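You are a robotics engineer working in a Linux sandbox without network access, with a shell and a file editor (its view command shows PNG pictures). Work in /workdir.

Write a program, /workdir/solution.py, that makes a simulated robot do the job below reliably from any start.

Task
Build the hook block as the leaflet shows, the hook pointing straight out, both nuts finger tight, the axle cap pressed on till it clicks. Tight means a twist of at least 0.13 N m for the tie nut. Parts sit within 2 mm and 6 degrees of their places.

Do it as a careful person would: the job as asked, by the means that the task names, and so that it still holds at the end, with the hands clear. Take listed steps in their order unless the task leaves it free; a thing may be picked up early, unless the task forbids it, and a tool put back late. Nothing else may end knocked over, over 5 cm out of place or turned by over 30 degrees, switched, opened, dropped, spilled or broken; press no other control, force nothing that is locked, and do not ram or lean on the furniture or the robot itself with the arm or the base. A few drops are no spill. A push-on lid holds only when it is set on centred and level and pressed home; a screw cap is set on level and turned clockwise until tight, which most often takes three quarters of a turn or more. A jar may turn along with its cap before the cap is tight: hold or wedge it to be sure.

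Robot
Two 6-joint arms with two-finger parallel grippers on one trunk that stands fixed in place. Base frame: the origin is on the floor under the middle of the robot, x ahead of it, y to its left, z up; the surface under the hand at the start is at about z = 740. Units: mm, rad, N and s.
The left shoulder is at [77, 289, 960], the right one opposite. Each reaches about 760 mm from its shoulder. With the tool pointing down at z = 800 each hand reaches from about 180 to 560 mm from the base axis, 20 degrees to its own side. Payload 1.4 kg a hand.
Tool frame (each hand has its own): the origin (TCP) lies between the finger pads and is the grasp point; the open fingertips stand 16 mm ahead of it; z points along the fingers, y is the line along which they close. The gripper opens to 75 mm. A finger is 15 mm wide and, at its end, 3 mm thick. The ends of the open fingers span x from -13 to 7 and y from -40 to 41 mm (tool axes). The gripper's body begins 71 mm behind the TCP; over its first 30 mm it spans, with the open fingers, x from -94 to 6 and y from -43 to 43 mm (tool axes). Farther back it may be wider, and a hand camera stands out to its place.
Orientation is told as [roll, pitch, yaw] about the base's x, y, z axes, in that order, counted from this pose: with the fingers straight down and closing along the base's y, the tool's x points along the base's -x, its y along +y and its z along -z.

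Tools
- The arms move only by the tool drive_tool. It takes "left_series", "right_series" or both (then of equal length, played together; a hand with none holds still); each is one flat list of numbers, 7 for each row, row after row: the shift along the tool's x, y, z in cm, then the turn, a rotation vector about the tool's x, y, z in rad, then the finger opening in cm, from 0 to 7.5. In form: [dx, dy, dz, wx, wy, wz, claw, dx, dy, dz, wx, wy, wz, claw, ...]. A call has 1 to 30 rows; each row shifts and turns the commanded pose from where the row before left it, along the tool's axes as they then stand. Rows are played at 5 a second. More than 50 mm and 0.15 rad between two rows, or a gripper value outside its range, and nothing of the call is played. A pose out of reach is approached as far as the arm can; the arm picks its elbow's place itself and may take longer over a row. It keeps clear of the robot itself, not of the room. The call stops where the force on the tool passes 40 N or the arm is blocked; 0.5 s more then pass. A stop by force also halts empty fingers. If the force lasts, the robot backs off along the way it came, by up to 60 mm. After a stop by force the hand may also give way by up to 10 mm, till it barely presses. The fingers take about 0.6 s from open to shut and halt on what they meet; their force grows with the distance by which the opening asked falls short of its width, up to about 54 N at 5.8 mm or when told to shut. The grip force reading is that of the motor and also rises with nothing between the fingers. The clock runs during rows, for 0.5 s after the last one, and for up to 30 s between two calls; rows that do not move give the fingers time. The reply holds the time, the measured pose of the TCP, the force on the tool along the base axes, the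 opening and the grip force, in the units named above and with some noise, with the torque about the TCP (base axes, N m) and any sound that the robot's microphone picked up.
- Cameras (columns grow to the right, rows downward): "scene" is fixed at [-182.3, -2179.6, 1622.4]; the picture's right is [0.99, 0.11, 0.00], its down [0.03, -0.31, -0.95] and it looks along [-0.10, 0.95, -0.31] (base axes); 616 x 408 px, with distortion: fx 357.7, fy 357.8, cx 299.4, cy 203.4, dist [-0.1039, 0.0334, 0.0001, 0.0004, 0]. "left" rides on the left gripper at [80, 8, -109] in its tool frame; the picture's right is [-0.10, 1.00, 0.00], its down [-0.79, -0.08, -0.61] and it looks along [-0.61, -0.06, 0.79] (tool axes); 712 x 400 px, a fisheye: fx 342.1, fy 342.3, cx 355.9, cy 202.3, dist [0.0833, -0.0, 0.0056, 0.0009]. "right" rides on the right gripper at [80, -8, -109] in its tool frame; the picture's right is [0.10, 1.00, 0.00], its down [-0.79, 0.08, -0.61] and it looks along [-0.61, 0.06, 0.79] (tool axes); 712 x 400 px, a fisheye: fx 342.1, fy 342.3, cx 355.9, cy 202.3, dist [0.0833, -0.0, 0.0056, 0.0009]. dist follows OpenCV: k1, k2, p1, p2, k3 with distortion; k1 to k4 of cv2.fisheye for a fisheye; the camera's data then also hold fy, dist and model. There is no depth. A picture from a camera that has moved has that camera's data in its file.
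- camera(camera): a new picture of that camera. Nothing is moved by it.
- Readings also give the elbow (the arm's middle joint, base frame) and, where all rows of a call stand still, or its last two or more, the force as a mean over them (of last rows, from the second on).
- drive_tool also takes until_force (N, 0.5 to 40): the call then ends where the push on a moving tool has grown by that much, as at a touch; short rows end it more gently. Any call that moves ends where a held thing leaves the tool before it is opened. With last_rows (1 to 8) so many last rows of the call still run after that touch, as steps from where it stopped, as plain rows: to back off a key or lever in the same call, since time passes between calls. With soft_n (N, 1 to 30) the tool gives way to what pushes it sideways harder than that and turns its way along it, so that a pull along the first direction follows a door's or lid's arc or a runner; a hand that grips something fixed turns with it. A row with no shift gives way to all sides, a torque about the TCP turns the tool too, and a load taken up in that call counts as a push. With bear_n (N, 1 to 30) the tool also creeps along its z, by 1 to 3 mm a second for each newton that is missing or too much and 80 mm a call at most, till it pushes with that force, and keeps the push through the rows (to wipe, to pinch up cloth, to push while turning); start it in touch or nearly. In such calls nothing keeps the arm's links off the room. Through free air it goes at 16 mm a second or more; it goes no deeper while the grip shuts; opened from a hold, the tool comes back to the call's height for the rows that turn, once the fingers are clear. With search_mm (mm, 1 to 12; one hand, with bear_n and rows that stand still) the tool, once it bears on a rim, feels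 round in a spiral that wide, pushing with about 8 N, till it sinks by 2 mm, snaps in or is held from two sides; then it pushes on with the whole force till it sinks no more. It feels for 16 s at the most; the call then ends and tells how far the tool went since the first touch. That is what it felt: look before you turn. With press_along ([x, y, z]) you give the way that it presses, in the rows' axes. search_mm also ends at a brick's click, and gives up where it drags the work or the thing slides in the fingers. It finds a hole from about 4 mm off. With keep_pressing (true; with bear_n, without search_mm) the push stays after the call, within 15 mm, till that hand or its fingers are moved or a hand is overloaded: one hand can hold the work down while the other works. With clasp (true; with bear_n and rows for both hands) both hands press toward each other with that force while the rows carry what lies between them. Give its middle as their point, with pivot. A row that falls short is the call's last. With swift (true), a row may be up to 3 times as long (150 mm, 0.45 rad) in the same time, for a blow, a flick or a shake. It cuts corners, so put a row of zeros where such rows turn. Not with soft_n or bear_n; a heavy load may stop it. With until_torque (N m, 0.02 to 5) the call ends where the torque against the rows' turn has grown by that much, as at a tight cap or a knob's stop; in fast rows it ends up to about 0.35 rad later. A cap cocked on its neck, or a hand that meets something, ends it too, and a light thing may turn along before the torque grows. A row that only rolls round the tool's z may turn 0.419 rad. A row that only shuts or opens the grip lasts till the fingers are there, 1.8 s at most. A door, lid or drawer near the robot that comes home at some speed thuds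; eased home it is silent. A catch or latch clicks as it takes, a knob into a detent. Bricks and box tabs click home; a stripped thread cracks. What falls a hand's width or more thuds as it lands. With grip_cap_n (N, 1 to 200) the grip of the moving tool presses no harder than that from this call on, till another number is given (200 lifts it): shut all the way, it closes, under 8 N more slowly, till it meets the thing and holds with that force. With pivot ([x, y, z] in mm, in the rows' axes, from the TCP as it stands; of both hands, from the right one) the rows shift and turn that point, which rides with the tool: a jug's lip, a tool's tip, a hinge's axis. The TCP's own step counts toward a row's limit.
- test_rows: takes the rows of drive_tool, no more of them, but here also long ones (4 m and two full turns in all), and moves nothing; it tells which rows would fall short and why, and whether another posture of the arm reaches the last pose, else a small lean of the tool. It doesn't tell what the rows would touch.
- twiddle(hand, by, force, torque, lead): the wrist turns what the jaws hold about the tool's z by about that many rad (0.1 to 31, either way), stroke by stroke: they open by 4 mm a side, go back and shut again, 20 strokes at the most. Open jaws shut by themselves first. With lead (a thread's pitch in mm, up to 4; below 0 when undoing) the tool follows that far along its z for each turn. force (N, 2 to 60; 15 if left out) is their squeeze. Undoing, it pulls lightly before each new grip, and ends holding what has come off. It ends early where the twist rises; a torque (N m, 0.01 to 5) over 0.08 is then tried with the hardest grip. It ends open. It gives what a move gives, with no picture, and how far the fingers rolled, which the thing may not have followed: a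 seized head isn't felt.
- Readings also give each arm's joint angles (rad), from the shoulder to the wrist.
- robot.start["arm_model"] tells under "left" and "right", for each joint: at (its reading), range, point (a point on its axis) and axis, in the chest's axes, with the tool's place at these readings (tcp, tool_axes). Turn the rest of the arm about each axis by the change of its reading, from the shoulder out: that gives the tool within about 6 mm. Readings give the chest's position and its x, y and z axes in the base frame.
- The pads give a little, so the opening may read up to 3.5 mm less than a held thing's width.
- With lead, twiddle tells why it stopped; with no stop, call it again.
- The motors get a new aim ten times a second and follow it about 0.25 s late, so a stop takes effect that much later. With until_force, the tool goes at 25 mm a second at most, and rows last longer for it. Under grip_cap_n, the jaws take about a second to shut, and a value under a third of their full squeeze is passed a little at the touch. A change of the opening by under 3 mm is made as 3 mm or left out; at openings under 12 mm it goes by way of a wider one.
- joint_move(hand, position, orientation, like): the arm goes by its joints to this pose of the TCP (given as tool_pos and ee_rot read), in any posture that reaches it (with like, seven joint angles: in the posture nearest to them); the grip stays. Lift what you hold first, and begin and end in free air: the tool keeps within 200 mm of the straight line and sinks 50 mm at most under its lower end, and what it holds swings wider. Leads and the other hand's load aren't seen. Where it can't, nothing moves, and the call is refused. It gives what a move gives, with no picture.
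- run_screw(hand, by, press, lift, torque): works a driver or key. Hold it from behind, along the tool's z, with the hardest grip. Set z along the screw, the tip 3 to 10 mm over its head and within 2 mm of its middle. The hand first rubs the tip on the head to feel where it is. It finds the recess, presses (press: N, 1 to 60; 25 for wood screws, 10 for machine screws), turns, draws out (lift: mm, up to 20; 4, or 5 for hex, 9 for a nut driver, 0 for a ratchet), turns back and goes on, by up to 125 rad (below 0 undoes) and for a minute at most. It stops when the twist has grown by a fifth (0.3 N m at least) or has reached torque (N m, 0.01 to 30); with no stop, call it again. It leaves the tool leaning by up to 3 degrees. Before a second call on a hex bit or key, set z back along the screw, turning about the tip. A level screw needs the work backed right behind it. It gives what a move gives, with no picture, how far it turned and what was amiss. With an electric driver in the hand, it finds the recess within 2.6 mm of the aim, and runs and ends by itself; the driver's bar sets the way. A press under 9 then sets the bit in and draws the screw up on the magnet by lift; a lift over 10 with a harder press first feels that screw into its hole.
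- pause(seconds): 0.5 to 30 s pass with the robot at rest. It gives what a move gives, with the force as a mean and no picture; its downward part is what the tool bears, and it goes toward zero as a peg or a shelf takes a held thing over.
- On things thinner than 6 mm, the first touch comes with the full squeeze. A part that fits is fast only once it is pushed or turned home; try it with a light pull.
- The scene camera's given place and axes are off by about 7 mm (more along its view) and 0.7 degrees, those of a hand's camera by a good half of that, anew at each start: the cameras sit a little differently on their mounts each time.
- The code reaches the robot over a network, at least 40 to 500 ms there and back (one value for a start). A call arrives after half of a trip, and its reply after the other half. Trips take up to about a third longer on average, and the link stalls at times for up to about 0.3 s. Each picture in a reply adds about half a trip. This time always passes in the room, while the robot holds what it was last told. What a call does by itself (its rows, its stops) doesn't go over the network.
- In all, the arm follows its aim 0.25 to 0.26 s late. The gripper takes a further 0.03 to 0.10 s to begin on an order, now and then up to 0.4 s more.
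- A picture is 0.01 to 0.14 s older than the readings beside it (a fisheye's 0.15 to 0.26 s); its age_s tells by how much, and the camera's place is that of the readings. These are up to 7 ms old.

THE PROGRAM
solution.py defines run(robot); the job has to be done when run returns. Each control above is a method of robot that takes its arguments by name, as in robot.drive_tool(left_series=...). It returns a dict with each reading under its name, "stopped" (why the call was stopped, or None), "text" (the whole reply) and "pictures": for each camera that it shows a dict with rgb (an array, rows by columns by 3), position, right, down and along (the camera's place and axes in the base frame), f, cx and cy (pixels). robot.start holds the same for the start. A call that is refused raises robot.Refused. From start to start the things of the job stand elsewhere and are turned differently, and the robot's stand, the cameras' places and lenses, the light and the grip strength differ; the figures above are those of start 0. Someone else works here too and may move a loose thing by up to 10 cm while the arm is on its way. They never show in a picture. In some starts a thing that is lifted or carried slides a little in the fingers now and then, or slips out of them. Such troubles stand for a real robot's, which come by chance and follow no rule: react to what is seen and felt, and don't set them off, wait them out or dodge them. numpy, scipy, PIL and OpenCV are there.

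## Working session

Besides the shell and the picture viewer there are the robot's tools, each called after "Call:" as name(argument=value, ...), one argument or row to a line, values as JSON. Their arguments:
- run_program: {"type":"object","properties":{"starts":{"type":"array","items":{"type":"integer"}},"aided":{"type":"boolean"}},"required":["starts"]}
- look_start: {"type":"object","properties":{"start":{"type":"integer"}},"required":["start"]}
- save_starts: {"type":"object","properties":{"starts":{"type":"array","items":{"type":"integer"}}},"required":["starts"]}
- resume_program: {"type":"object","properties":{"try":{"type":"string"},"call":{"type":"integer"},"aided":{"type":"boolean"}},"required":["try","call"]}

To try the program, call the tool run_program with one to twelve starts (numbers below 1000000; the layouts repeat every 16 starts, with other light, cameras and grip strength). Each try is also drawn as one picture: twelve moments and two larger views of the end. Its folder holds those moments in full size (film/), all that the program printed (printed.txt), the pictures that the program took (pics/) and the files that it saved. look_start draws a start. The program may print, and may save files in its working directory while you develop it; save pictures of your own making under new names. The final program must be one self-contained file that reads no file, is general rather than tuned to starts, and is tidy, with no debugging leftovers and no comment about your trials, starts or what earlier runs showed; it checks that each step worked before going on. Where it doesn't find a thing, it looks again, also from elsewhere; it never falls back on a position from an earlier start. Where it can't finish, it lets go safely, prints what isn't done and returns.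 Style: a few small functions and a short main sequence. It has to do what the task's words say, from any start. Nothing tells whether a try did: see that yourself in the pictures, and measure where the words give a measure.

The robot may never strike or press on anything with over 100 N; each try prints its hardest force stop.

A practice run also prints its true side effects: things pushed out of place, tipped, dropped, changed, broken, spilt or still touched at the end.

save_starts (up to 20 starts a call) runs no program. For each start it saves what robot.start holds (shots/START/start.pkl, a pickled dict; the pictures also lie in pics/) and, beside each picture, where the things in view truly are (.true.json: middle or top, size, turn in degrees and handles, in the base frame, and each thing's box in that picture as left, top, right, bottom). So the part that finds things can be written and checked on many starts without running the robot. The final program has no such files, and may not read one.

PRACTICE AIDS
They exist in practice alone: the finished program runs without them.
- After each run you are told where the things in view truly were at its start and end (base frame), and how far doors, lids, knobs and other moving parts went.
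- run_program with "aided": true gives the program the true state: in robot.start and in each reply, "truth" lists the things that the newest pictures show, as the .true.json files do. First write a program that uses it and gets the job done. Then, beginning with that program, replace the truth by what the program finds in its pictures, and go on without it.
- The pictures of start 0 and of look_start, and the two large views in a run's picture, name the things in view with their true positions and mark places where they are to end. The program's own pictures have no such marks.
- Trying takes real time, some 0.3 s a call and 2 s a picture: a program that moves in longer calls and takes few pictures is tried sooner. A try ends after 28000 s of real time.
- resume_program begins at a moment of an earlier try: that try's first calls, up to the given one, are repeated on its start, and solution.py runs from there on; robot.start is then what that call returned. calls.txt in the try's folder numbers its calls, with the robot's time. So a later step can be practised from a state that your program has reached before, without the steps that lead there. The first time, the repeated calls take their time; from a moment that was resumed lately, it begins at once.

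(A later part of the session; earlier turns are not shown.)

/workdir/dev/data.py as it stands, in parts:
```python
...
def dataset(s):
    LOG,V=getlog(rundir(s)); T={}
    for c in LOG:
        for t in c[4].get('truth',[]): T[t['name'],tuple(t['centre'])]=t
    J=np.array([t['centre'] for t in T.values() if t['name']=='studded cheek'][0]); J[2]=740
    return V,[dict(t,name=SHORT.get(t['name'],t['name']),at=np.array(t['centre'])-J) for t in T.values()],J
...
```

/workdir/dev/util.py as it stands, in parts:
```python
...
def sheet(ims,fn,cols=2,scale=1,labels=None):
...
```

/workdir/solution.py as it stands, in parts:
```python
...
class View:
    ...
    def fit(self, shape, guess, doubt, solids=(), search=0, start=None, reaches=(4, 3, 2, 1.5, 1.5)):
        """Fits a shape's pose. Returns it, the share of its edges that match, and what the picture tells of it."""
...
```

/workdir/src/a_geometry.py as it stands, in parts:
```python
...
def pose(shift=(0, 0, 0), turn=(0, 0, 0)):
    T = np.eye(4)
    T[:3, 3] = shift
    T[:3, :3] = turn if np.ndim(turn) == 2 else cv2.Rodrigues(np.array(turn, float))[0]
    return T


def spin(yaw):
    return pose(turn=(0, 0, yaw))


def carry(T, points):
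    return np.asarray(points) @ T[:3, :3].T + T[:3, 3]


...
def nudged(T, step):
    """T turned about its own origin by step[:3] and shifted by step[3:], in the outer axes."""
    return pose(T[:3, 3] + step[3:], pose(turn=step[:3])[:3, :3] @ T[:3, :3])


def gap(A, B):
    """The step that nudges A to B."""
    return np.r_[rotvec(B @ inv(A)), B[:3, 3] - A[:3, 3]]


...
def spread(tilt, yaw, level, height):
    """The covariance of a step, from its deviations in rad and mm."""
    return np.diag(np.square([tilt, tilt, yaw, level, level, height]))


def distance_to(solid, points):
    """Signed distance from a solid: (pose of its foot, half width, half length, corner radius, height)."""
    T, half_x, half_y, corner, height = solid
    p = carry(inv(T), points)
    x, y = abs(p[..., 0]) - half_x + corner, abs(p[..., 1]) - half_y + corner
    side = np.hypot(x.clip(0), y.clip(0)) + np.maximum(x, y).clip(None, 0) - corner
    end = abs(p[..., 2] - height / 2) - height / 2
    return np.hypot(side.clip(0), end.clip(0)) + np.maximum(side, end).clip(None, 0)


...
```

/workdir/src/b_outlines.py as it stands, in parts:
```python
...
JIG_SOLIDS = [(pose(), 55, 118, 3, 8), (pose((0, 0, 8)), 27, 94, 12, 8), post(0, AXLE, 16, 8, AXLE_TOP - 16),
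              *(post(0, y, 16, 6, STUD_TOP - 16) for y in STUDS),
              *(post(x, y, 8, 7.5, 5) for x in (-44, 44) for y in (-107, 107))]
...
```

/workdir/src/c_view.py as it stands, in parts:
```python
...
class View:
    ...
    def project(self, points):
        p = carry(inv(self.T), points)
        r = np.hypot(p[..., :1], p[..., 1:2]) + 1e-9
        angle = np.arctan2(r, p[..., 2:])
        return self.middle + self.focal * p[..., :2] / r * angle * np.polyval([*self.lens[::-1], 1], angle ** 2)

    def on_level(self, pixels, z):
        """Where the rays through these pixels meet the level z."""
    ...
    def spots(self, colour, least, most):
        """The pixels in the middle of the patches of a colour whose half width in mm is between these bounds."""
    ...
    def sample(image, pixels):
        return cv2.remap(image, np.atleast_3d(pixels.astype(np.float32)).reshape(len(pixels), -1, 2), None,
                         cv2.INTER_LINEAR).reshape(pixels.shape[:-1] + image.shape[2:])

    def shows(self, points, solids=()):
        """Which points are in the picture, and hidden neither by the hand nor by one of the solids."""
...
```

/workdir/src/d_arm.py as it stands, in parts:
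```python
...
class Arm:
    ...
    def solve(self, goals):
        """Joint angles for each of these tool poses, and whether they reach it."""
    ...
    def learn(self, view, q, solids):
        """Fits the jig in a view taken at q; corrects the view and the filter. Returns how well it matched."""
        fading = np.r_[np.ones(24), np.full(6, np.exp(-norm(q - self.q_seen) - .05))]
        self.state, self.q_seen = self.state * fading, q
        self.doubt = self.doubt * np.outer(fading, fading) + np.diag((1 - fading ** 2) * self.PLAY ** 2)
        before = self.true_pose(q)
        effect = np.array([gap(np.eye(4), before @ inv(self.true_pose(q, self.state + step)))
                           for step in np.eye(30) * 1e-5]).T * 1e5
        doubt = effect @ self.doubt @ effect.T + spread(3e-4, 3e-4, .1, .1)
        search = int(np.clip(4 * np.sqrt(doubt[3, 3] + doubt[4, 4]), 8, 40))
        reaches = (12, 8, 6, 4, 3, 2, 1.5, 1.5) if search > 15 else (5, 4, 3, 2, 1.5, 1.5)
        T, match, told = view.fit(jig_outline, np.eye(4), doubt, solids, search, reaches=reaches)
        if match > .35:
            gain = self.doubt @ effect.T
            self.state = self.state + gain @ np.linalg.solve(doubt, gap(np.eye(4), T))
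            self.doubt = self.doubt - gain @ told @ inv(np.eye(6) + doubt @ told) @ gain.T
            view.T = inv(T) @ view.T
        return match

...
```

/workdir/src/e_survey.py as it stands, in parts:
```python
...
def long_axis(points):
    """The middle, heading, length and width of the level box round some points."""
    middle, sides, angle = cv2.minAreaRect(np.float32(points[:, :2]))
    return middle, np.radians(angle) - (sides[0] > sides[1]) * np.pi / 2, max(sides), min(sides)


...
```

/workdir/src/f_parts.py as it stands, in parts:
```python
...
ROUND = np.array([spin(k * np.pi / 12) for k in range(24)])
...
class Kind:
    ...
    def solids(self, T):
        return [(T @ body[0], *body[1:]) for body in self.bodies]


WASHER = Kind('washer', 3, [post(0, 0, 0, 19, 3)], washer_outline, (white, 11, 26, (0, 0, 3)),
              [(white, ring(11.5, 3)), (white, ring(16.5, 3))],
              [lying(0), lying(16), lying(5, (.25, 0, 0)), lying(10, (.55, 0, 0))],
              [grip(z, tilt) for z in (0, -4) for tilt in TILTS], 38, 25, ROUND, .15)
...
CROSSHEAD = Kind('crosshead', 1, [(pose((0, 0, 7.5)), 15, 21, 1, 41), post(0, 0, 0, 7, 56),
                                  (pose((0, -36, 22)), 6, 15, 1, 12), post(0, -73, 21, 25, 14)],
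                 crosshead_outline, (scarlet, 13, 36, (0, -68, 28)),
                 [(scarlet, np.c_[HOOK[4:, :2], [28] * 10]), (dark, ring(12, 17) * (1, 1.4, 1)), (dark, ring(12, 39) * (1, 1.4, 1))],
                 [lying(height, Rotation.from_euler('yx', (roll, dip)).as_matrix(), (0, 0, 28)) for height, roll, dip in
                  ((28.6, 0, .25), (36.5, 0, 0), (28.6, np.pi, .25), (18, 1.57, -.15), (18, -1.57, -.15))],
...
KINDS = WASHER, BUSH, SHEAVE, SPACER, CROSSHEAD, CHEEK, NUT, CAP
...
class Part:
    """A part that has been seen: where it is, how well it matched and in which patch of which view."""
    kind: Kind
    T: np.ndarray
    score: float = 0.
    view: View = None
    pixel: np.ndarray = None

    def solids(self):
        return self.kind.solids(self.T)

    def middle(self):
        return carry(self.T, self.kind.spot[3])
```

```bash
cd /workdir && cat dev/devlib.py dev/hdr.py dev/data.py dev/t_det.py dev/mk.sh dev/x3.py dev/x5.py dev/show.py
```

```text
# ---- dev only
import pickle, os, time, traceback, base64
np.set_printoptions(linewidth=200,suppress=True,precision=2)
DEG=np.array([57.3,57.3,57.3,1,1,1])
LOG=[]
class Spy:
    def __init__(s,robot): s.r=robot; s.start=robot.start; s.Refused=robot.Refused; s.n=0; s.truth=robot.start.get('truth'); s.npic=0
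    def __getattr__(s,name):
        f=getattr(s.r,name)
        def call(**kw):
            rep=f(**kw); s.n+=1
            if 'truth' in rep: s.truth=rep['truth']
            if name=='camera': s.npic+=1
            LOG.append(('call',s.n,name,kw,{k:v for k,v in rep.items() if k!='pictures'}))
            return rep
        return call
_view=Arm.view
def _v(self,picture,tool,width):
    v=_view(self,picture,tool,width); v.picture=picture; v.side=self.side; v.tool=tool; v.width=width; v.n=self.robot.n; v.truth=self.robot.truth; v.mount=self.mount; v.T0=v.T.copy(); v.tag=''
    VIEWS.append(v); return v
VIEWS=[]; Arm.view=_v
def dump():
    out=[]
    for v in VIEWS:
        p=dict(v.picture); p['rgb']=cv2.imencode('.png',p['rgb'])[1]
        out.append(dict(picture=p,T=v.T,T0=v.T0,side=v.side,tool=v.tool,width=v.width,n=v.n,truth=v.truth,tag=v.tag,mount=v.mount))
    pickle.dump((LOG,out),open('log.pkl','wb'))
def arm_state(a): return {k:v for k,v in a.__dict__.items() if k not in('robot','reply')}
def true_of(robot,name,J):
    return [np.array(t['centre'])-J for t in robot.truth if t['name']==name]
def st(a,tag):
    r=a.reply; h=a.side
    print(tag,'tip',carry(a.tool(),(0,0,16)),'F',r[h+'_ft_force'],'M',r[h+'_wrist_torque'],'w',a.width,'g',r[h+'_finger_force'],(r['stopped'] or '')[28:90],r['time'],'#',a.robot.n)
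def restore(robot,fn):
    arms=[]
    for s in pickle.load(open(fn,'rb')):
        a=Arm.__new__(Arm); a.__dict__.update(s); a.robot=robot; a.reply=robot.start
        if a.side+'_tool_pos' in robot.start: a.take(robot.start)
        arms.append(a)
    return arms
import sys,pickle,glob,time; sys.path.insert(0,'/workdir/dev')
for f in sorted(glob.glob('/workdir/src/[a-y]_*.py')): exec(compile(open(f).read(),f,'exec'))
from util import load,pics,sheet,camR
from base import ori
np.set_printoptions(linewidth=200,suppress=True,precision=2)
DEG=np.array([57.3,57.3,57.3,1,1,1])
def draw(view,items,crop=None,k=3,gamma=.8):
    """items: list of (T,outline or shape,colour)"""
    im=(255*(view.rgb.clip(0,255)/255)**gamma).astype('u1'); pts=[]
    for T,o,col in items:
        if callable(o): o=o(carry(inv(T),view.T[:3,3]))
        pts.append((view.project(carry(T,o[:,:3])),col))
    if crop is None: x0,y0,x1,y1=0,0,712,400
    elif np.isscalar(crop):
        m=(pts[0][0].min(0)+pts[0][0].max(0))/2; x0=int(np.clip(m[0]-crop,0,712-2*crop));y0=int(np.clip(m[1]-crop,0,400-2*crop));x1=x0+2*crop;y1=y0+2*crop
    else: x0,y0,x1,y1=crop
    im=cv2.resize(im[y0:y1,x0:x1],None,fx=k,fy=k,interpolation=cv2.INTER_CUBIC)
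    for uv,col in pts:
        for u,v in uv:
            if abs(u)<2000 and abs(v)<2000: cv2.circle(im,(int(((u-x0+.5)*k-.5)*16),int(((v-y0+.5)*k-.5)*16)),14,col,-1,cv2.LINE_AA,4)
    return im
def getlog(run):
    LOG,VS=pickle.load(open(f'/workdir/runs/{run}/log.pkl','rb')); out=[]
    for d in VS:
        p=dict(d['picture']); p['rgb']=cv2.imdecode(p['rgb'],1)
        class A: mount=d['mount']
        v=Arm.view(A,p,d['T']@inv(d['mount']),d['width']); v.__dict__.update({k:d[k] for k in d if k not in('picture','T')}); v.picture=p; out.append(v)
    return LOG,out
def rundir(s): return f'012_start{s}' if s<9 else f'013_start{s}'
SHORT={'sheave washer':'washer','sheave bush':'bush','rope sheave':'sheave','spacer tube':'spacer','tie nut':'nut','axle cap':'cap','crosshead with hook':'crosshead','drilled cheek':'cheek'}
def dataset(s):
    LOG,V=getlog(rundir(s)); T={}
    for c in LOG:
        for t in c[4].get('truth',[]): T[t['name'],tuple(t['centre'])]=t
    J=np.array([t['centre'] for t in T.values() if t['name']=='studded cheek'][0]); J[2]=740
    return V,[dict(t,name=SHORT.get(t['name'],t['name']),at=np.array(t['centre'])-J) for t in T.values()],J
def ortho(v,z,box=(-330,330,-560,560),res=1.):
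    x,y=np.meshgrid(np.arange(box[0],box[1],res),np.arange(box[2],box[3],res),indexing='ij')
    px=v.project(np.stack([x,y,z+0*x],-1)); return v.sample(v.rgb,px),v.sample(v.free,px),px
def replay(s,side,cal=None):
    LOG,V=getlog(rundir(s)); start=pickle.load(open(f'/workdir/shots/{s%16}/start.pkl','rb'))
    class R: pass
    r=R(); r.start=start; a=Arm(r,side); st=[x for x in pickle.load(open(f'/workdir/runs/{rundir(s)}/arms.pkl','rb')) if x['side']==side][0]
    for k in ('zero','axes','points','flange'): setattr(a,k,st[k])
    reps=[]; 
    for c in LOG:
        if c[2]=='camera':
            if c[3]['camera']==side: reps.append(last)
        else: last=c[4]
    pics=[v.picture for v in V if v.side==side]; it=iter(zip(reps,pics))
    def travel(*x,**k):
        rep,a.pic=next(it); a.take(rep)
    a.travel=travel; a.snap=lambda:(a.pic,a.q,a.reading); a.reps=reps; a.pics=pics
    return a
exec(open('/workdir/dev/hdr.py').read()); exec(open('dev/data.py').read())
NAME={k:k.name.split()[-1] for k in KINDS}
import collections
st=collections.defaultdict(list)
for s in eval(sys.argv[1]):
    V,T,J=dataset(s); t0=time.process_time()
    for k in KINDS:
        S=[p for v in V for p in sightings(v,k,JIG_SOLIDS)]; tr=[t for t in T if t['name']==NAME[k]]
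        cen=lambda p:carry(p.T,(0,-41,28) if k is CROSSHEAD else (0,0,k.bodies[0][4]/2))
        used=set(); out=[]
        for t in tr:
            near=[p for p in S if norm((cen(p)-t['at'])[:2])<14]; used|=set(near)
            out.append(' '.join('%d'%(100*x) for x in sorted([p.score for p in near])[::-1][:5]))
        F=sorted([p for p in S if p not in used],key=lambda p:-p.score)[:4]
        print(s,'%9s'%NAME[k],' | '.join(out),'   FALSE',' '.join('%d@%d,%d'%(100*p.score,*p.T[:2,3]) for p in F))
    print('cpu',time.process_time()-t0)
#!/bin/sh
cd /workdir; cat src/[a-y]_*.py dev/devlib.py "$@" > solution.py; python3 -m py_compile solution.py
def plan(arms,part,seat,others,built,rise=20):
    k=part.kind; best=(np.inf,)
    for arm in arms:
        takes=part.T@k.alike[:,None]@k.grips; puts=seat@np.array(ROUND)[:,None]@k.grips
        a=rate(arm,takes,(k.width+14,k.width),[TABLE]+JIG_SOLIDS+others+built,HOVER); b=rate(arm,puts,(k.width+8,),JIG_SOLIDS[3:5]+built,rise)
        tot=a.min(0)+b.min(0); g=tot.argmin()
        if tot[g]<best[0]: best=(tot[g],arm,k.alike[a[:,g].argmin()]@k.grips[g],k.grips[g],np.array(ROUND)[b[:,g].argmin()])
    return best
def pick(arm,part,G,G0):
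    k=part.kind; arm.opening=OPEN
    arm.travel(raised(part.T@G,HOVER)); v=arm.look(); v.tag='pre '+k.name
    T,m,_=v.fit(k.outline,part.T,spread(.003,.3 if k is NUT else .003,4,.5),search=10); print(k.name,'match',round(m,2),gap(part.T,T)*DEG); part.T=T
    arm.opening=k.width+(12 if k is not SHEAVE else 9)
    arm.go(raised(T@G,6 if k is not SHEAVE else 12),.5); st(arm,'near')
    arm.shift((0,0,(T@G)[2,3]-arm.tool()[2,3]-(2.5 if k is WASHER else 0)),4,until_force=8); st(arm,'down')
    arm.jaws(0,k.force); st(arm,'grip'); held=inv(arm.tool())@T@G@inv(G0); held[1,3]=inv(G0)[1,3]
    arm.shift((0,0,40),15); st(arm,'lift'); return held
def aim(arm,part,held,target,solids):
    k=part.kind
    arm.travel(raised(target@inv(held),0))
    for i in range(5):
        v=arm.look(); v.tag='aim '+k.name; t0=arm.tool()
        mj=arm.learn(v,arm.q,solids+k.solids(arm.tool()@held)); tool=v.T@inv(arm.mount)
        A=np.kron(np.eye(2),tool[:3,:3]); doubt=A@np.diag(np.square([.03,.1,.05,2,.5,.7]))@A.T
        T,m,_=v.fit(k.outline,tool@held,doubt,search=6 if i==0 else 0); v.items=T
        print('  jig',round(mj,2),gap(t0,tool)*DEG,'part',round(m,2),gap(held,inv(tool)@T)*DEG,'miss',gap(target,T)*DEG)
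        held=inv(tool)@T; miss=gap(target,T)
        if norm(miss[3:5])<.35 and norm(miss[:2])<.03: break
        arm.drive([arm.as_read(target@inv(held))],8)
    return held
def run(robot):
    robot=Spy(robot); J=np.array([415,-129,740.])
    try:
        arms=restore(robot,'/workdir/runs/008_start0/arms.pkl')
        P=lambda k,x,y:Part(k,pose((x-J[0],y-J[1],0)))
        todo=[P(WASHER,367,284),P(BUSH,322,18),P(SHEAVE,382,99)]; built=[]; z=16
        others=[post(428-415,65+129,0,19,22)]
        for part in todo:
            k=part.kind; t=time.process_time()
            cost,arm,G,G0,S=plan(arms[:1],part,pose((0,AXLE,AXLE_TOP-10))@np.eye(4),others+[s for p in todo if p is not part for s in p.solids()],built); print(cost,arm.side,time.process_time()-t,G0[:3,2],rotvec(S))
            held=pick(arm,part,G,G0); target=pose((0,AXLE,AXLE_TOP+4))@S
            held=aim(arm,part,held,target,JIG_SOLIDS+built); print('calls',robot.n); pickle.dump([arm_state(a) for a in arms],open(f'arms_{k.name}.pkl','wb')); pickle.dump(held,open(f'held_{k.name}.pkl','wb'))
            arm.shift((0,0,-(16 if k is not SHEAVE else 10)),3,until_force=7); st(arm,'in'); print('   part at',(arm.tool()@held)[:3,3]); arm.look().tag='in'
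            if (arm.tool()@held)[2,3]>AXLE_TOP-3:
                arm.drive([],rest=5,bear_n=8,search_mm=4,press_along=list(arm.tool()[2,:3]*-1)); st(arm,'search'); print(arm.reply['text'][-400:]); print('   part at',(arm.tool()@held)[:3,3]); arm.look().tag='search'
            arm.jaws(k.width+7); arm.shift((0,0,40),15); arm.look().tag='out'
            print([(t['centre'],t['tilt']) for t in robot.truth if k.name in t['name'].split()[-1] and abs(t['centre'][1]+105)<30])
            part.T=pose((0,AXLE,z)); z+=3; built+=part.solids()
    except Exception: traceback.print_exc()
    dump()
def run(robot):
    robot=Spy(robot)
    try:
        arms=[Arm(robot,s) for s in('right','left')]; t=time.process_time()
        arms[1].park(); keep=[]
        for a in arms:
            vs=calibrate(a); a.park()
            for v in vs: v.tag='survey'
            keep+=vs
        VIEWS[:]=keep
        pickle.dump([arm_state(a) for a in arms],open('arms.pkl','wb')); print('calls',robot.n,'cpu',round(time.process_time()-t,1),[inv(a.base)[:3,3].round() for a in arms])
    except Exception: traceback.print_exc()
    dump()
exec(open('/workdir/dev/hdr.py').read())
LOG,V=getlog(sys.argv[1])
W=[v for v in V if v.tag not in('','survey')]
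if len(sys.argv)>2: W=eval('W['+sys.argv[2]+']')
sheet([v.picture['rgb'][:280,156:556] for v in W],'tmp/a.png',4,labels=[f'{v.n} {v.tag}' for v in W])
```

View /workdir/start0/pics/000_scene.png

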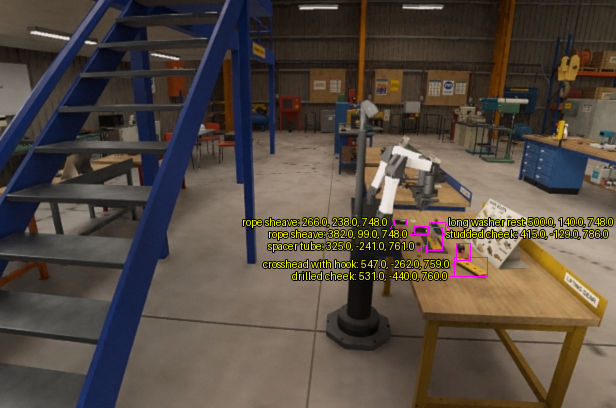

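```bash
cd /workdir && cat dev/util.py | head -40 && cat > dev/t_s.py <<'EOF'
exec(open('/workdir/dev/hdr.py').read()); exec(open('dev/data.py').read())
V,T,J=dataset(int(sys.argv[1]))
sheet([cv2.resize(v.picture['rgb'],None,fx=.75,fy=.75,interpolation=cv2.INTER_AREA) for v in V[:6]+V[9:15]],'tmp/a.png',3)
for t in T: print(t['name'],t['at'],t['size'],t['yaw'],t['tilt'])
EOF
python3 dev/t_s.py 5
```

```text
import pickle,cv2,numpy as np
def load(run): return pickle.load(open(f'/workdir/runs/{run}/log.pkl','rb'))
def pics(run): return [(t,c) for t,c in load(run) if t[0]=='pic']
def sheet(ims,fn,cols=2,scale=1,labels=None):
    ims=[cv2.resize(i,None,fx=scale,fy=scale,interpolation=cv2.INTER_CUBIC) if scale!=1 else i.copy() for i in ims]
    H=max(i.shape[0] for i in ims);W=max(i.shape[1] for i in ims)
    out=np.zeros((H*((len(ims)+cols-1)//cols),W*cols,3),'u1')
    for k,i in enumerate(ims):
        i=np.ascontiguousarray(i)
        cv2.putText(i,str(labels[k]) if labels else str(k),(3,14),0,0.5,(255,0,255),1)
        out[k//cols*H:k//cols*H+i.shape[0],k%cols*W:k%cols*W+i.shape[1]]=i
    cv2.imwrite(fn,out[:,:,::-1])
from scipy.spatial.transform import Rotation as Rot
def camR(c): 
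    u,s,v=np.linalg.svd(np.array([c['right'],c['down'],c['along']]).T); return u@v
def projc(c,q):
    r=np.hypot(q[...,0],q[...,1])+1e-9;th=np.arctan2(r,q[...,2]);k=c['dist']
    td=th*(1+k[0]*th**2+k[1]*th**4+k[2]*th**6+k[3]*th**8)
    return np.stack([c['cx']+c['f']*td*q[...,0]/r, c['cy']+c['fy']*td*q[...,1]/r],-1)
def proj(c,P,R=None,t=None):
    R=camR(c) if R is None else R; t=np.array(c['position']) if t is None else t
    return projc(c,(np.asarray(P,float)-t)@R)
def rayc(c,uv):
    uv=np.asarray(uv,float); x=(uv[...,0]-c['cx'])/c['f'];y=(uv[...,1]-c['cy'])/c['fy'];td=np.hypot(x,y)+1e-12;k=c['dist'];th=td.copy()
    for _ in range(12): th=td/(1+k[0]*th**2+k[1]*th**4+k[2]*th**6+k[3]*th**8)
    return np.stack([np.sin(th)*x/td,np.sin(th)*y/td,np.cos(th)],-1)
def ortho(c,R,t,cx,cy,z,w,h,res):
    a,b=np.meshgrid(np.arange(-w/2,w/2,res),np.arange(-h/2,h/2,res))
    uv=proj(c,np.stack([cx+b,cy+a,z+0*a],-1),R,t).astype('f4')
    return cv2.remap(c['rgb'],uv[...,0],uv[...,1],cv2.INTER_CUBIC)
washer [87. 24.  1.] [38.0, 38.0, 3.0] -93.0 0
bush [-154.  165.    8.] [24.0, 24.0, 16.0] -123.0 0
sheave [-24. 192.   8.] [84.0, 84.0, 16.0] 165.0 0
washer [-156.  167.   17.] [38.0, 38.0, 3.0] 98.0 0
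bush [-120.   46.    8.] [24.0, 24.0, 16.0] 39.0 0
sheave [-78. 394.   8.] [84.0, 84.0, 16.0] -4.0 0
washer [151. 436.   1.] [38.0, 38.0, 3.0] 142.0 0
spacer [-75. 108.  21.] [20.0, 20.0, 42.0] -168.0 0
spacer [-131.  -56.   21.] [20.0, 20.0, 42.0] 56.0 0
crosshead [ 132. -108.   20.] [124.0, 59.0, 56.0] 12.0 20
cheek [ 104. -307.   20.] [188.0, 54.0, 8.0] -105.0 0
nut [170.  -9.   6.] [19.0, 22.0, 12.0] -99.0 0
nut [  48. -181.    6.] [19.0, 22.0, 12.0] -15.0 0
cap [-176. -111.    6.] [26.0, 26.0, 13.0] 82.0 0
studded cheek [ 0.  0. 46.] [188.0, 54.0, 75.0] -90.0 0
hook rest [ -15. -261.    8.] [90.0, 60.0, 16.0] -90.0 0
cheek rest [ 104. -307.    8.] [150.0, 50.0, 16.0] -105.0 0
leaflet [339. -87. 133.] [420.0, 193.0, 265.0] -83.0 0
long washer rest [ 84. 323.   8.] [200.0, 50.0, 16.0] -97.0 0
```

View /workdir/tmp/a.png

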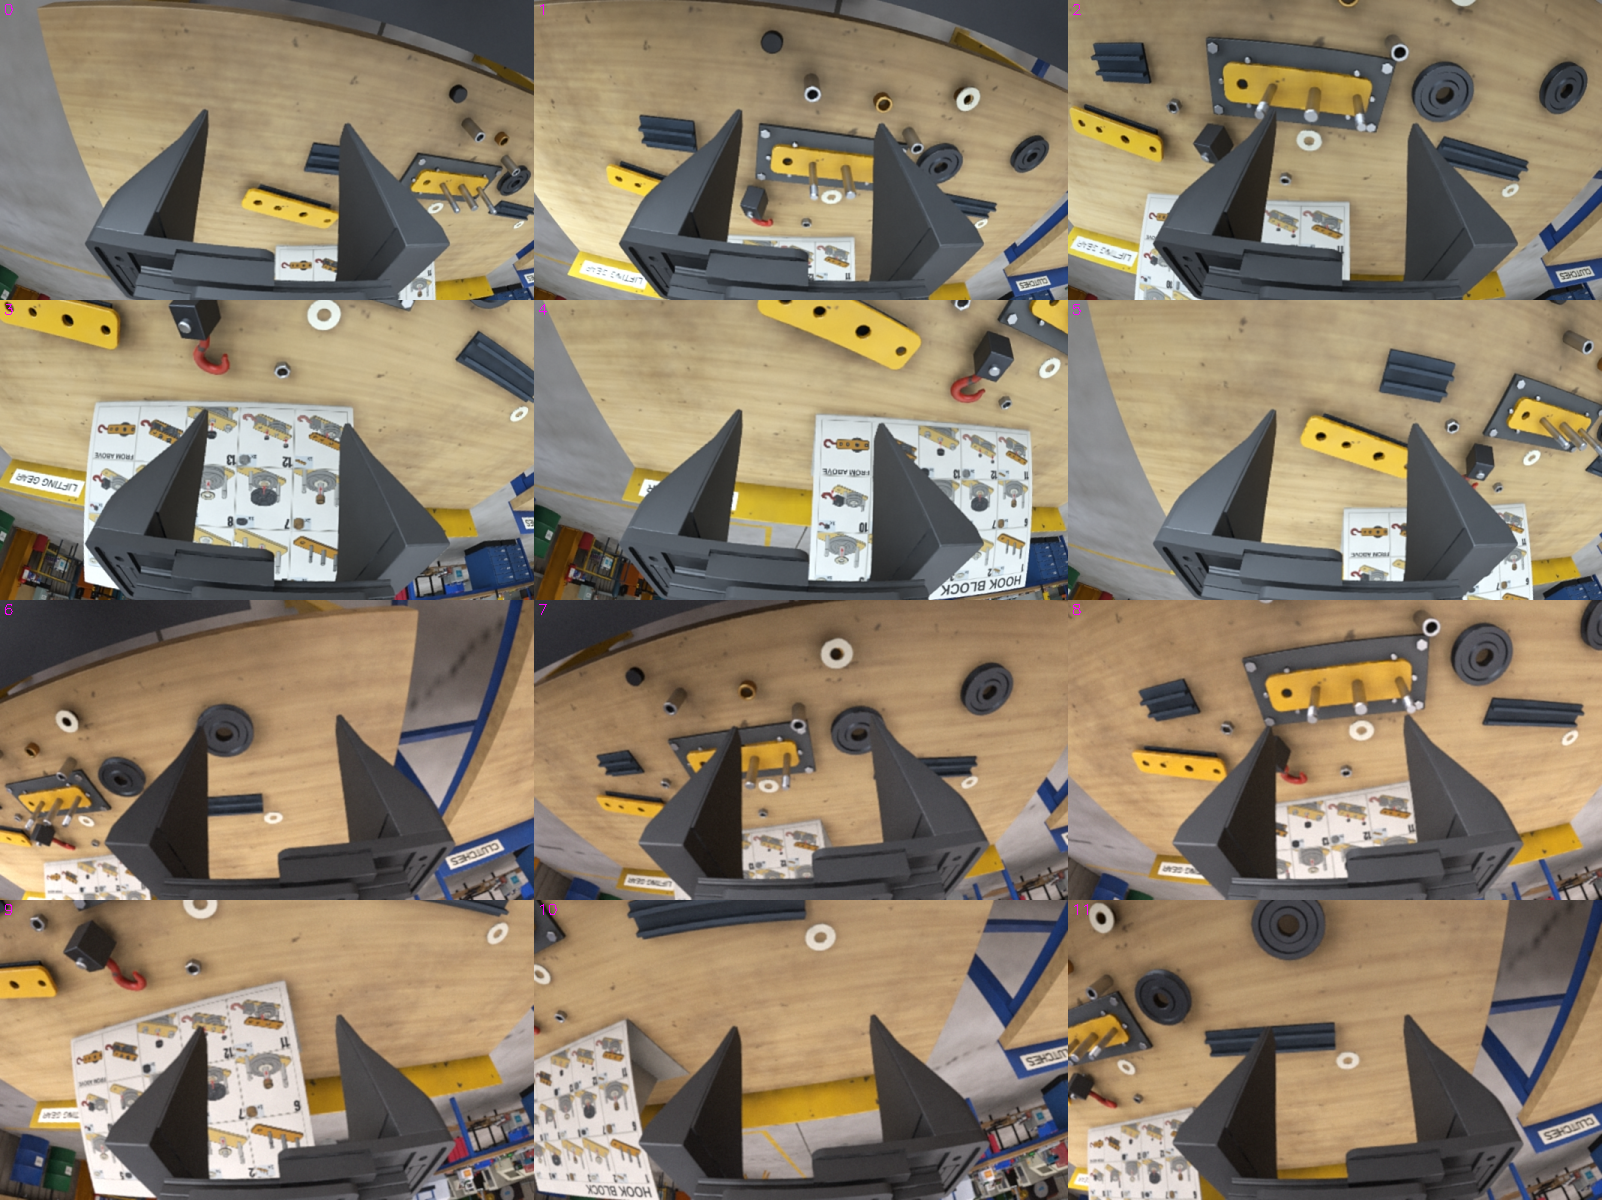

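```bash
cd /workdir && nproc && cat > src/g_finding.py <<'EOF'
# ---------------------------------------------------------------- finding things

def colour_match(view, kind, poses):
    """For each pose, the share of the kind's marks that show their colour."""
    shares = []
    for colour, points in kind.marks:
        pixels = view.project(points @ poses[:, :3, :3].swapaxes(1, 2) + poses[:, None, :3, 3])
        free = view.sample(view.free, pixels)
        shares.append((colour(*view.sample(view.tint, pixels).transpose(2, 0, 1)) * free).sum(1) / (free.sum(1) + .5))
    return np.mean(shares, axis=0)


def match(view, kind, guess, doubt, solids=(), search=5):
    """A part of this kind fitted to a view."""
    T, edges, _ = view.fit(kind.outline, guess, doubt, solids, search)
    return Part(kind, T, edges * colour_match(view, kind, T[None])[0], view)


def sightings(view, kind, solids):
    """What in a view might be a part of this kind."""
    colour, least, most, middle = kind.spot
    for pixel in view.spots(colour, least, most):
        tries = []
        for way in kind.ways:
            poses = ROUND[:24 // len(kind.alike) if way[2, 2] == 1 else 24] @ way
            centres = poses[:, :3, :3] @ middle + poses[:, :3, 3]
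            place = view.on_level(pixel, centres[0, 2])
            poses[:, :3, 3] += place - centres
            shares = colour_match(view, kind, poses)
            if shares.max() > .4 and view.shows(place[None], solids)[0]:
                tries += [match(view, kind, poses[k], kind.doubt(), solids) for k in np.argsort(-shares)[:2]]
        yield from sorted(tries, key=lambda part: -part.score)[:2]


def agreed(part, views, solids):
    """A sighting refined in the views that have it nearest. Its score is how well the best three match."""
    views = [view for view in views if view.shows(part.middle()[None], solids)[0]]
    T, doubt, scores = part.T, part.kind.doubt(), []
    for view in sorted(views, key=lambda view: (view is not part.view, norm(view.T[:3, 3] - part.middle())))[:5]:
        wider = doubt + spread(.01, .01, 1, 1)
        fitted, edges, told = view.fit(part.kind.outline, T, wider, solids, 3)
        scores.append(edges * colour_match(view, part.kind, fitted[None])[0])
        if scores[-1] > .3:
            step, doubt = fuse(doubt, wider, gap(T, fitted), told)
            T = nudged(T, step)
    best = sorted(scores)[-3:]
    return Part(part.kind, T, sum(best) / (len(best) + .2), part.view)


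def find_parts(views, solids, kinds=KINDS):
    """The parts that the views show, the surest first."""
    seen = [part for view in views for kind in kinds for part in sightings(view, kind, solids) if part.score > .35]
    tried = []
    for part in sorted(seen, key=lambda part: -part.score):
        if sum(other.same_as(part) for other in tried) < 3:
            tried.append(agreed(part, views, solids))
    found = []
    for part in sorted(tried, key=lambda part: -part.score):
        thick = [solid for other in found if WASHER not in (other.kind, part.kind) for solid in other.solids()]
        if part.score > .33 and not any(map(part.same_as, found)) and part.view.shows(part.middle()[None], thick)[0]:
            found.append(part)
    return found


def ground_cover(views, colour):
    """The cells of the ground that show a colour in some view."""
    return np.any([colour(*view.sample(view.tint, view.ground).transpose(2, 0, 1))
                   & (view.sample(view.free, view.ground) > 0) for view in views], axis=0)


def patches(cells, least):
    """The connected patches among some cells that are more than so wide, as points."""
    cells = cv2.morphologyEx(np.uint8(cells), cv2.MORPH_OPEN, np.ones((least // CELL,) * 2, np.uint8))
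    count, labels = cv2.connectedComponents(cells)
    return [GROUND[labels == k] for k in range(1, count)]


def find_leaflet(views):
    """The standing leaflet as a solid, found from the line on which its front meets the table."""
    cells = ground_cover(views, white) & ~ground_cover(views, wooden) & (GROUND[..., 0] > 100)
    for points in patches(cv2.morphologyEx(np.uint8(cells), cv2.MORPH_CLOSE, np.ones((9, 9), np.uint8)), 16):
        ys = np.unique(points[:, 1])
        foot = np.array([(points[points[:, 1] == y, 0].min(), y) for y in ys])
        dx, dy, x, y = cv2.fitLine(np.float32(foot), cv2.DIST_L1, 0, .01, .01)[:, 0]
        ends = ys[abs(foot[:, 0] - x - (ys - y) * dx / dy) < 10]
        if len(ends) * CELL > 250:
            front = pose((x + (ends.mean() - y) * dx / dy, ends.mean(), 0)) @ spin(-np.arctan(dx / dy))
            return [(front @ pose(turn=(0, .35, 0)) @ pose((60, 0, 0)), 60, max(np.ptp(ends) / 2, 210), 0, 282)]
    return []


def find_rests(views, solids):
    """The low rests on the table as solids."""
    cells = ground_cover(views, charcoal) & ~ground_cover(views, wooden)
    for solid in solids:
        cells &= distance_to(solid, GROUND) > 3
    boxes = [long_axis(points) for points in patches(cells, 14)]
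    return [(pose((*middle, 0)) @ spin(heading), width / 2, length / 2, 2, 16)
            for middle, heading, length, width in boxes if 55 < length < 240 and 25 < width < 90]


EOF
python3 - <<'EOF'
import re
p='src/f_parts.py'; s=open(p).read()
s=s.replace('''        return [(T @ body[0], *body[1:]) for body in self.bodies]
''','''        return [(T @ body[0], *body[1:]) for body in self.bodies]

    def doubt(self):
        """How far a first guess at its pose may be off."""
        return spread(self.wobble, .2, 6, .3 + 15 * self.wobble)
''')
s=s.replace('''    """A part that has been seen: where it is, how well it matched and in which patch of which view."""''','''    """A part that has been seen: where it is, how well it matched and in which view."""''')
s=s.replace("    pixel: np.ndarray = None\n","")
s=s.replace('''        return carry(self.T, self.kind.spot[3])
''','''        return carry(self.T, self.kind.spot[3])

    def same_as(self, other):
        return self.kind is other.kind and norm(self.middle() - other.middle()) < .6 * self.kind.width + 4
''')
open(p,'w').write(s)
p='src/a_geometry.py'; s=open(p).read()
s=s.replace('''def distance_to(''','''def fuse(link, doubt, step, told, before=None):
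    """A Kalman update from a fit that made this step under that doubt: the state's step and its covariance."""
    before = link if before is None else before
    return link @ np.linalg.solve(doubt, step), before - link @ told @ inv(np.eye(6) + doubt @ told) @ link.T


def distance_to(''')
open(p,'w').write(s)
p='src/d_arm.py'; s=open(p).read()
s=s.replace('''            gain = self.doubt @ effect.T
            self.state = self.state + gain @ np.linalg.solve(doubt, gap(np.eye(4), T))
            self.doubt = self.doubt - gain @ told @ inv(np.eye(6) + doubt @ told) @ gain.T
''','''            step, self.doubt = fuse(self.doubt @ effect.T, doubt, gap(np.eye(4), T), told, self.doubt)
            self.state = self.state + step
''')
open(p,'w').write(s)
EOF
cat > dev/t_det.py <<'EOF'
exec(open('/workdir/dev/hdr.py').read()); exec(open('dev/data.py').read())
NAME={k:k.name.split()[-1] for k in KINDS}
from multiprocessing import Pool
def one(s):
    V,T,J=dataset(s); t0=time.process_time(); out=[]
    L=find_leaflet(V); P=find_parts(V,JIG_SOLIDS+L); R=find_rests(V,JIG_SOLIDS+L+[x for p in P for x in p.solids()])
    for k in KINDS:
        S=[p for p in P if p.kind is k]; tr=[t for t in T if t['name']==NAME[k]]
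        cen=lambda p:carry(p.T,(0,-41,28) if k is CROSSHEAD else (0,0,k.bodies[0][4]/2)); o=NAME[k][:2]+':'
        for t in tr:
            near=[p for p in S if norm((cen(p)-t['at'])[:2])<14]
            if not near: o+=' MISS'+str(t['at']); continue
            p=near[0]; S.remove(p); e=cen(p)-t['at']; tilt=np.degrees(np.arccos(p.T[2,2]))
            o+=' %d'%(100*p.score)+(' e%s'%e.round() if norm(e)>4 else '')+(' t%d/%d'%(tilt,t['tilt']) if abs(tilt-t['tilt'])>5 else '')
        o+=''.join(' F%d@%d,%d'%(100*p.score,*p.T[:2,3]) for p in S); out.append(o)
    t=[t for t in T if t['name']=='leaflet'][0]; yaw=np.radians(t['yaw']+90); f=t['at']-spin(yaw)[:3,0]*96.5
    out.append('\n     leaf '+(str((inv(pose(f*(1,1,0))@spin(yaw))@L[0][0]@pose((-60,0,0)))[:2,3].round())+' %.0fdeg w%d'%(np.degrees(np.arctan2(-L[0][0][0,1],L[0][0][1,1])-yaw),L[0][2]) if L else 'MISS'))
    out.append('rests '+' '.join('(%d,%d %dx%d)'%(*r[0][:2,3],2*r[2],2*r[1]) for r in R)+' true '+' '.join('(%d,%d %d)'%(*t['at'][:2],t['size'][0]) for t in T if 'rest' in t['name'] and 'cheek' not in t['name']))
    return '%d '%s+' '.join(out)+' cpu %.0f'%(time.process_time()-t0)
cv2.setNumThreads(1)
for o in Pool(4).imap(one,eval(sys.argv[1])): print(o,flush=True)
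EOF
export OMP_NUM_THREADS=1 OPENBLAS_NUM_THREADS=1; time python3 dev/t_det.py "range(1,17)"
```

```text
2
1 wa: 80 79 80 bu: 64 56 sh: 66 68 sp: 72 71 cr: MISS[ -92. -273.   37.] ch: 48 nu: 62 72 ca: 74 
     leaf [21. 10.] 2deg w210 rests (60,265 196x48) true (-104,-244 90) (63,268 200) cpu 16multiprocessing.pool.RemoteTraceback: 
"""
Traceback (most recent call last):
  File "/workdir/dev/t_det.py", line 16, in one
    t=[t for t in T if t['name']=='leaflet'][0]; yaw=np.radians(t['yaw']+90); f=t['at']-spin(yaw)[:3,0]*96.5
      ~~~~~~~~~~~~~~~~~~~~~~~~~~~~~~~~~~~~~~^^^
IndexError: list index out of range
"""

The above exception was the direct cause of the following exception:

Traceback (most recent call last):
  File "/workdir/dev/t_det.py", line 21, in <module>
    for o in Pool(4).imap(one,eval(sys.argv[1])): print(o,flush=True)
             ~~~~~~~~~~~~^^^^^^^^^^^^^^^^^^^^^^^
IndexError: list index out of range

real	0m33.397s
user	1m4.791s
sys	0m1.130s
```

```bash
cd /workdir && python3 - <<'EOF'
p='dev/t_det.py'; s=open(p).read()
s=s.replace("t=[t for t in T if t['name']=='leaflet'][0];","t=([t for t in T if t['name']=='leaflet']+[dict(yaw=-90,at=np.zeros(3))])[0];").replace('Pool(4)','Pool(2)')
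open(p,'w').write(s)
EOF
export OMP_NUM_THREADS=1 OPENBLAS_NUM_THREADS=1; time python3 dev/t_det.py "range(2,17)"
```

```text
2 wa: 80 79 81 bu: 61 53 sh: 70 68 sp: 70 72 cr: 64 ch: 33 e[-4.  2.  0.] nu: 69 75 ca: 70 
     leaf MISS rests (-18,-260 84x56) (150,226 197x50) true (-15,-261 90) (153,227 200) cpu 14
3 wa: 82 82 72 F45@239,-73 bu: 57 62 sh: 65 63 sp: 66 67 cr: 58 ch: 45 nu: 67 67 ca: 67 
     leaf [-3.  3.] -0deg w210 rests (-18,-261 82x52) (82,269 194x48) true (-15,-261 90) (85,269 200) cpu 13
4 wa: 79 80 80 bu: 57 56 sh: 69 67 sp: MISS[188.  82.  21.] 74 cr: 50 ch: 51 nu: 70 72 ca: 75 
     leaf MISS rests (-18,-260 88x56) (82,268 196x48) (251,-309 56x39) true (-15,-261 90) (85,269 200) cpu 15
5 wa: 80 76 81 F33@237,-122 bu: MISS[-154.  165.    8.] 63 sh: 70 70 sp: 71 75 cr: 61 ch: 55 nu: 63 68 ca: 70 
     leaf MISS rests (-17,-260 84x54) (80,322 196x48) true (-15,-261 90) (84,323 200) cpu 16
6 wa: 80 81 80 bu: 56 54 sh: 70 67 sp: 72 70 cr: 58 ch: 45 nu: 69 72 ca: 67 
     leaf [4. 7.] -0deg w210 rests (-16,-258 81x53) (82,269 190x48) true (-15,-261 90) (85,269 200) cpu 14
7 wa: 79 80 79 bu: 59 64 sh: 68 63 sp: 69 73 cr: 58 ch: 49 nu: 73 64 ca: 73 
     leaf [2. 8.] 0deg w210 rests (-17,-261 86x54) (77,273 194x42) true (-15,-261 90) (83,273 200) cpu 14
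8 wa: 79 79 79 F37@187,108 bu: 59 60 sh: 68 70 sp: 76 69 cr: 57 ch: 48 nu: 73 69 ca: 75 
     leaf [1. 6.] -1deg w210 rests (-17,-259 83x51) (83,269 194x46) true (-15,-261 90) (85,269 200) cpu 15
9 wa: 80 79 81 bu: 53 52 sh: 70 71 sp: 72 77 cr: 42 ch: 44 nu: 74 72 ca: 71 
     leaf [ 17. -13.] 0deg w210 rests (-18,-261 86x56) (90,267 186x28) true (-15,-261 90) (85,269 200) cpu 14
10 wa: 80 77 77 bu: 54 62 sh: 69 60 sp: 76 74 cr: 48 ch: 48 nu: 72 67 ca: 70 
     leaf MISS rests (81,270 192x47) true (-39,-273 90) (85,269 200) cpu 14
11 wa: 79 79 80 bu: 61 58 sh: 70 70 sp: 74 73 cr: 60 ch: 47 nu: 64 68 ca: 74 
     leaf MISS rests (-18,-259 82x52) (83,270 192x46) true (-15,-261 90) (85,269 200) cpu 15
12 wa: 78 77 80 bu: 64 66 sh: 73 72 sp: 72 70 cr: 55 ch: 50 nu: 66 76 ca: 72 
     leaf MISS rests (-22,-259 78x48) (82,269 190x44) true (-15,-261 90) (85,269 200) cpu 14
13 wa: 78 75 79 F35@225,-108 bu: 44 49 sh: 57 68 sp: 69 65 cr: 53 ch: 35 nu: 52 63 ca: 64 
     leaf [5. 4.] -1deg w210 rests (-18,-261 82x52) (80,268 192x32) true (-15,-261 90) (85,269 200) cpu 13
14 wa: 79 81 79 bu: 64 46 sh: 69 63 sp: 74 78 cr: 51 ch: 57 nu: 67 71 ca: 72 
     leaf MISS rests (-18,-264 76x56) (82,269 194x48) true (-15,-261 90) (85,269 200) cpu 15
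15 wa: 80 80 79 bu: 52 63 sh: 71 65 sp: 73 76 cr: 35 ch: 38 nu: 70 72 ca: 70 
     leaf MISS rests (-17,-260 85x57) (68,234 191x48) true (-15,-261 90) (72,233 200) cpu 12
16 wa: 80 81 73 F35@204,81 bu: 49 59 sh: 70 61 sp: 76 77 cr: 61 ch: 45 nu: 72 69 ca: 70 
     leaf [3. 7.] -0deg w210 rests (-18,-260 84x56) (84,269 194x44) true (-15,-261 90) (85,269 200) cpu 15
real	1m56.196s
user	3m36.426s
sys	0m0.734s
```

```bash
cd /workdir && cat > dev/t_l.py <<'EOF'
exec(open('/workdir/dev/hdr.py').read()); exec(open('dev/data.py').read())
ims=[]
for s in eval(sys.argv[1]):
    V,T,J=dataset(s)
    w=ground_cover(V,white); o=ground_cover(V,wooden); c=ground_cover(V,charcoal)
    ims.append(np.dstack([w&~o,w&~o,c&~o]).astype('u1')*200+(o[...,None]*np.array([50,30,0])).astype('u1'))
sheet(ims,'tmp/a.png',2)
EOF
python3 dev/t_l.py "[1,2,4,5,10,12,14,15]"
```

```text
(no output)
```

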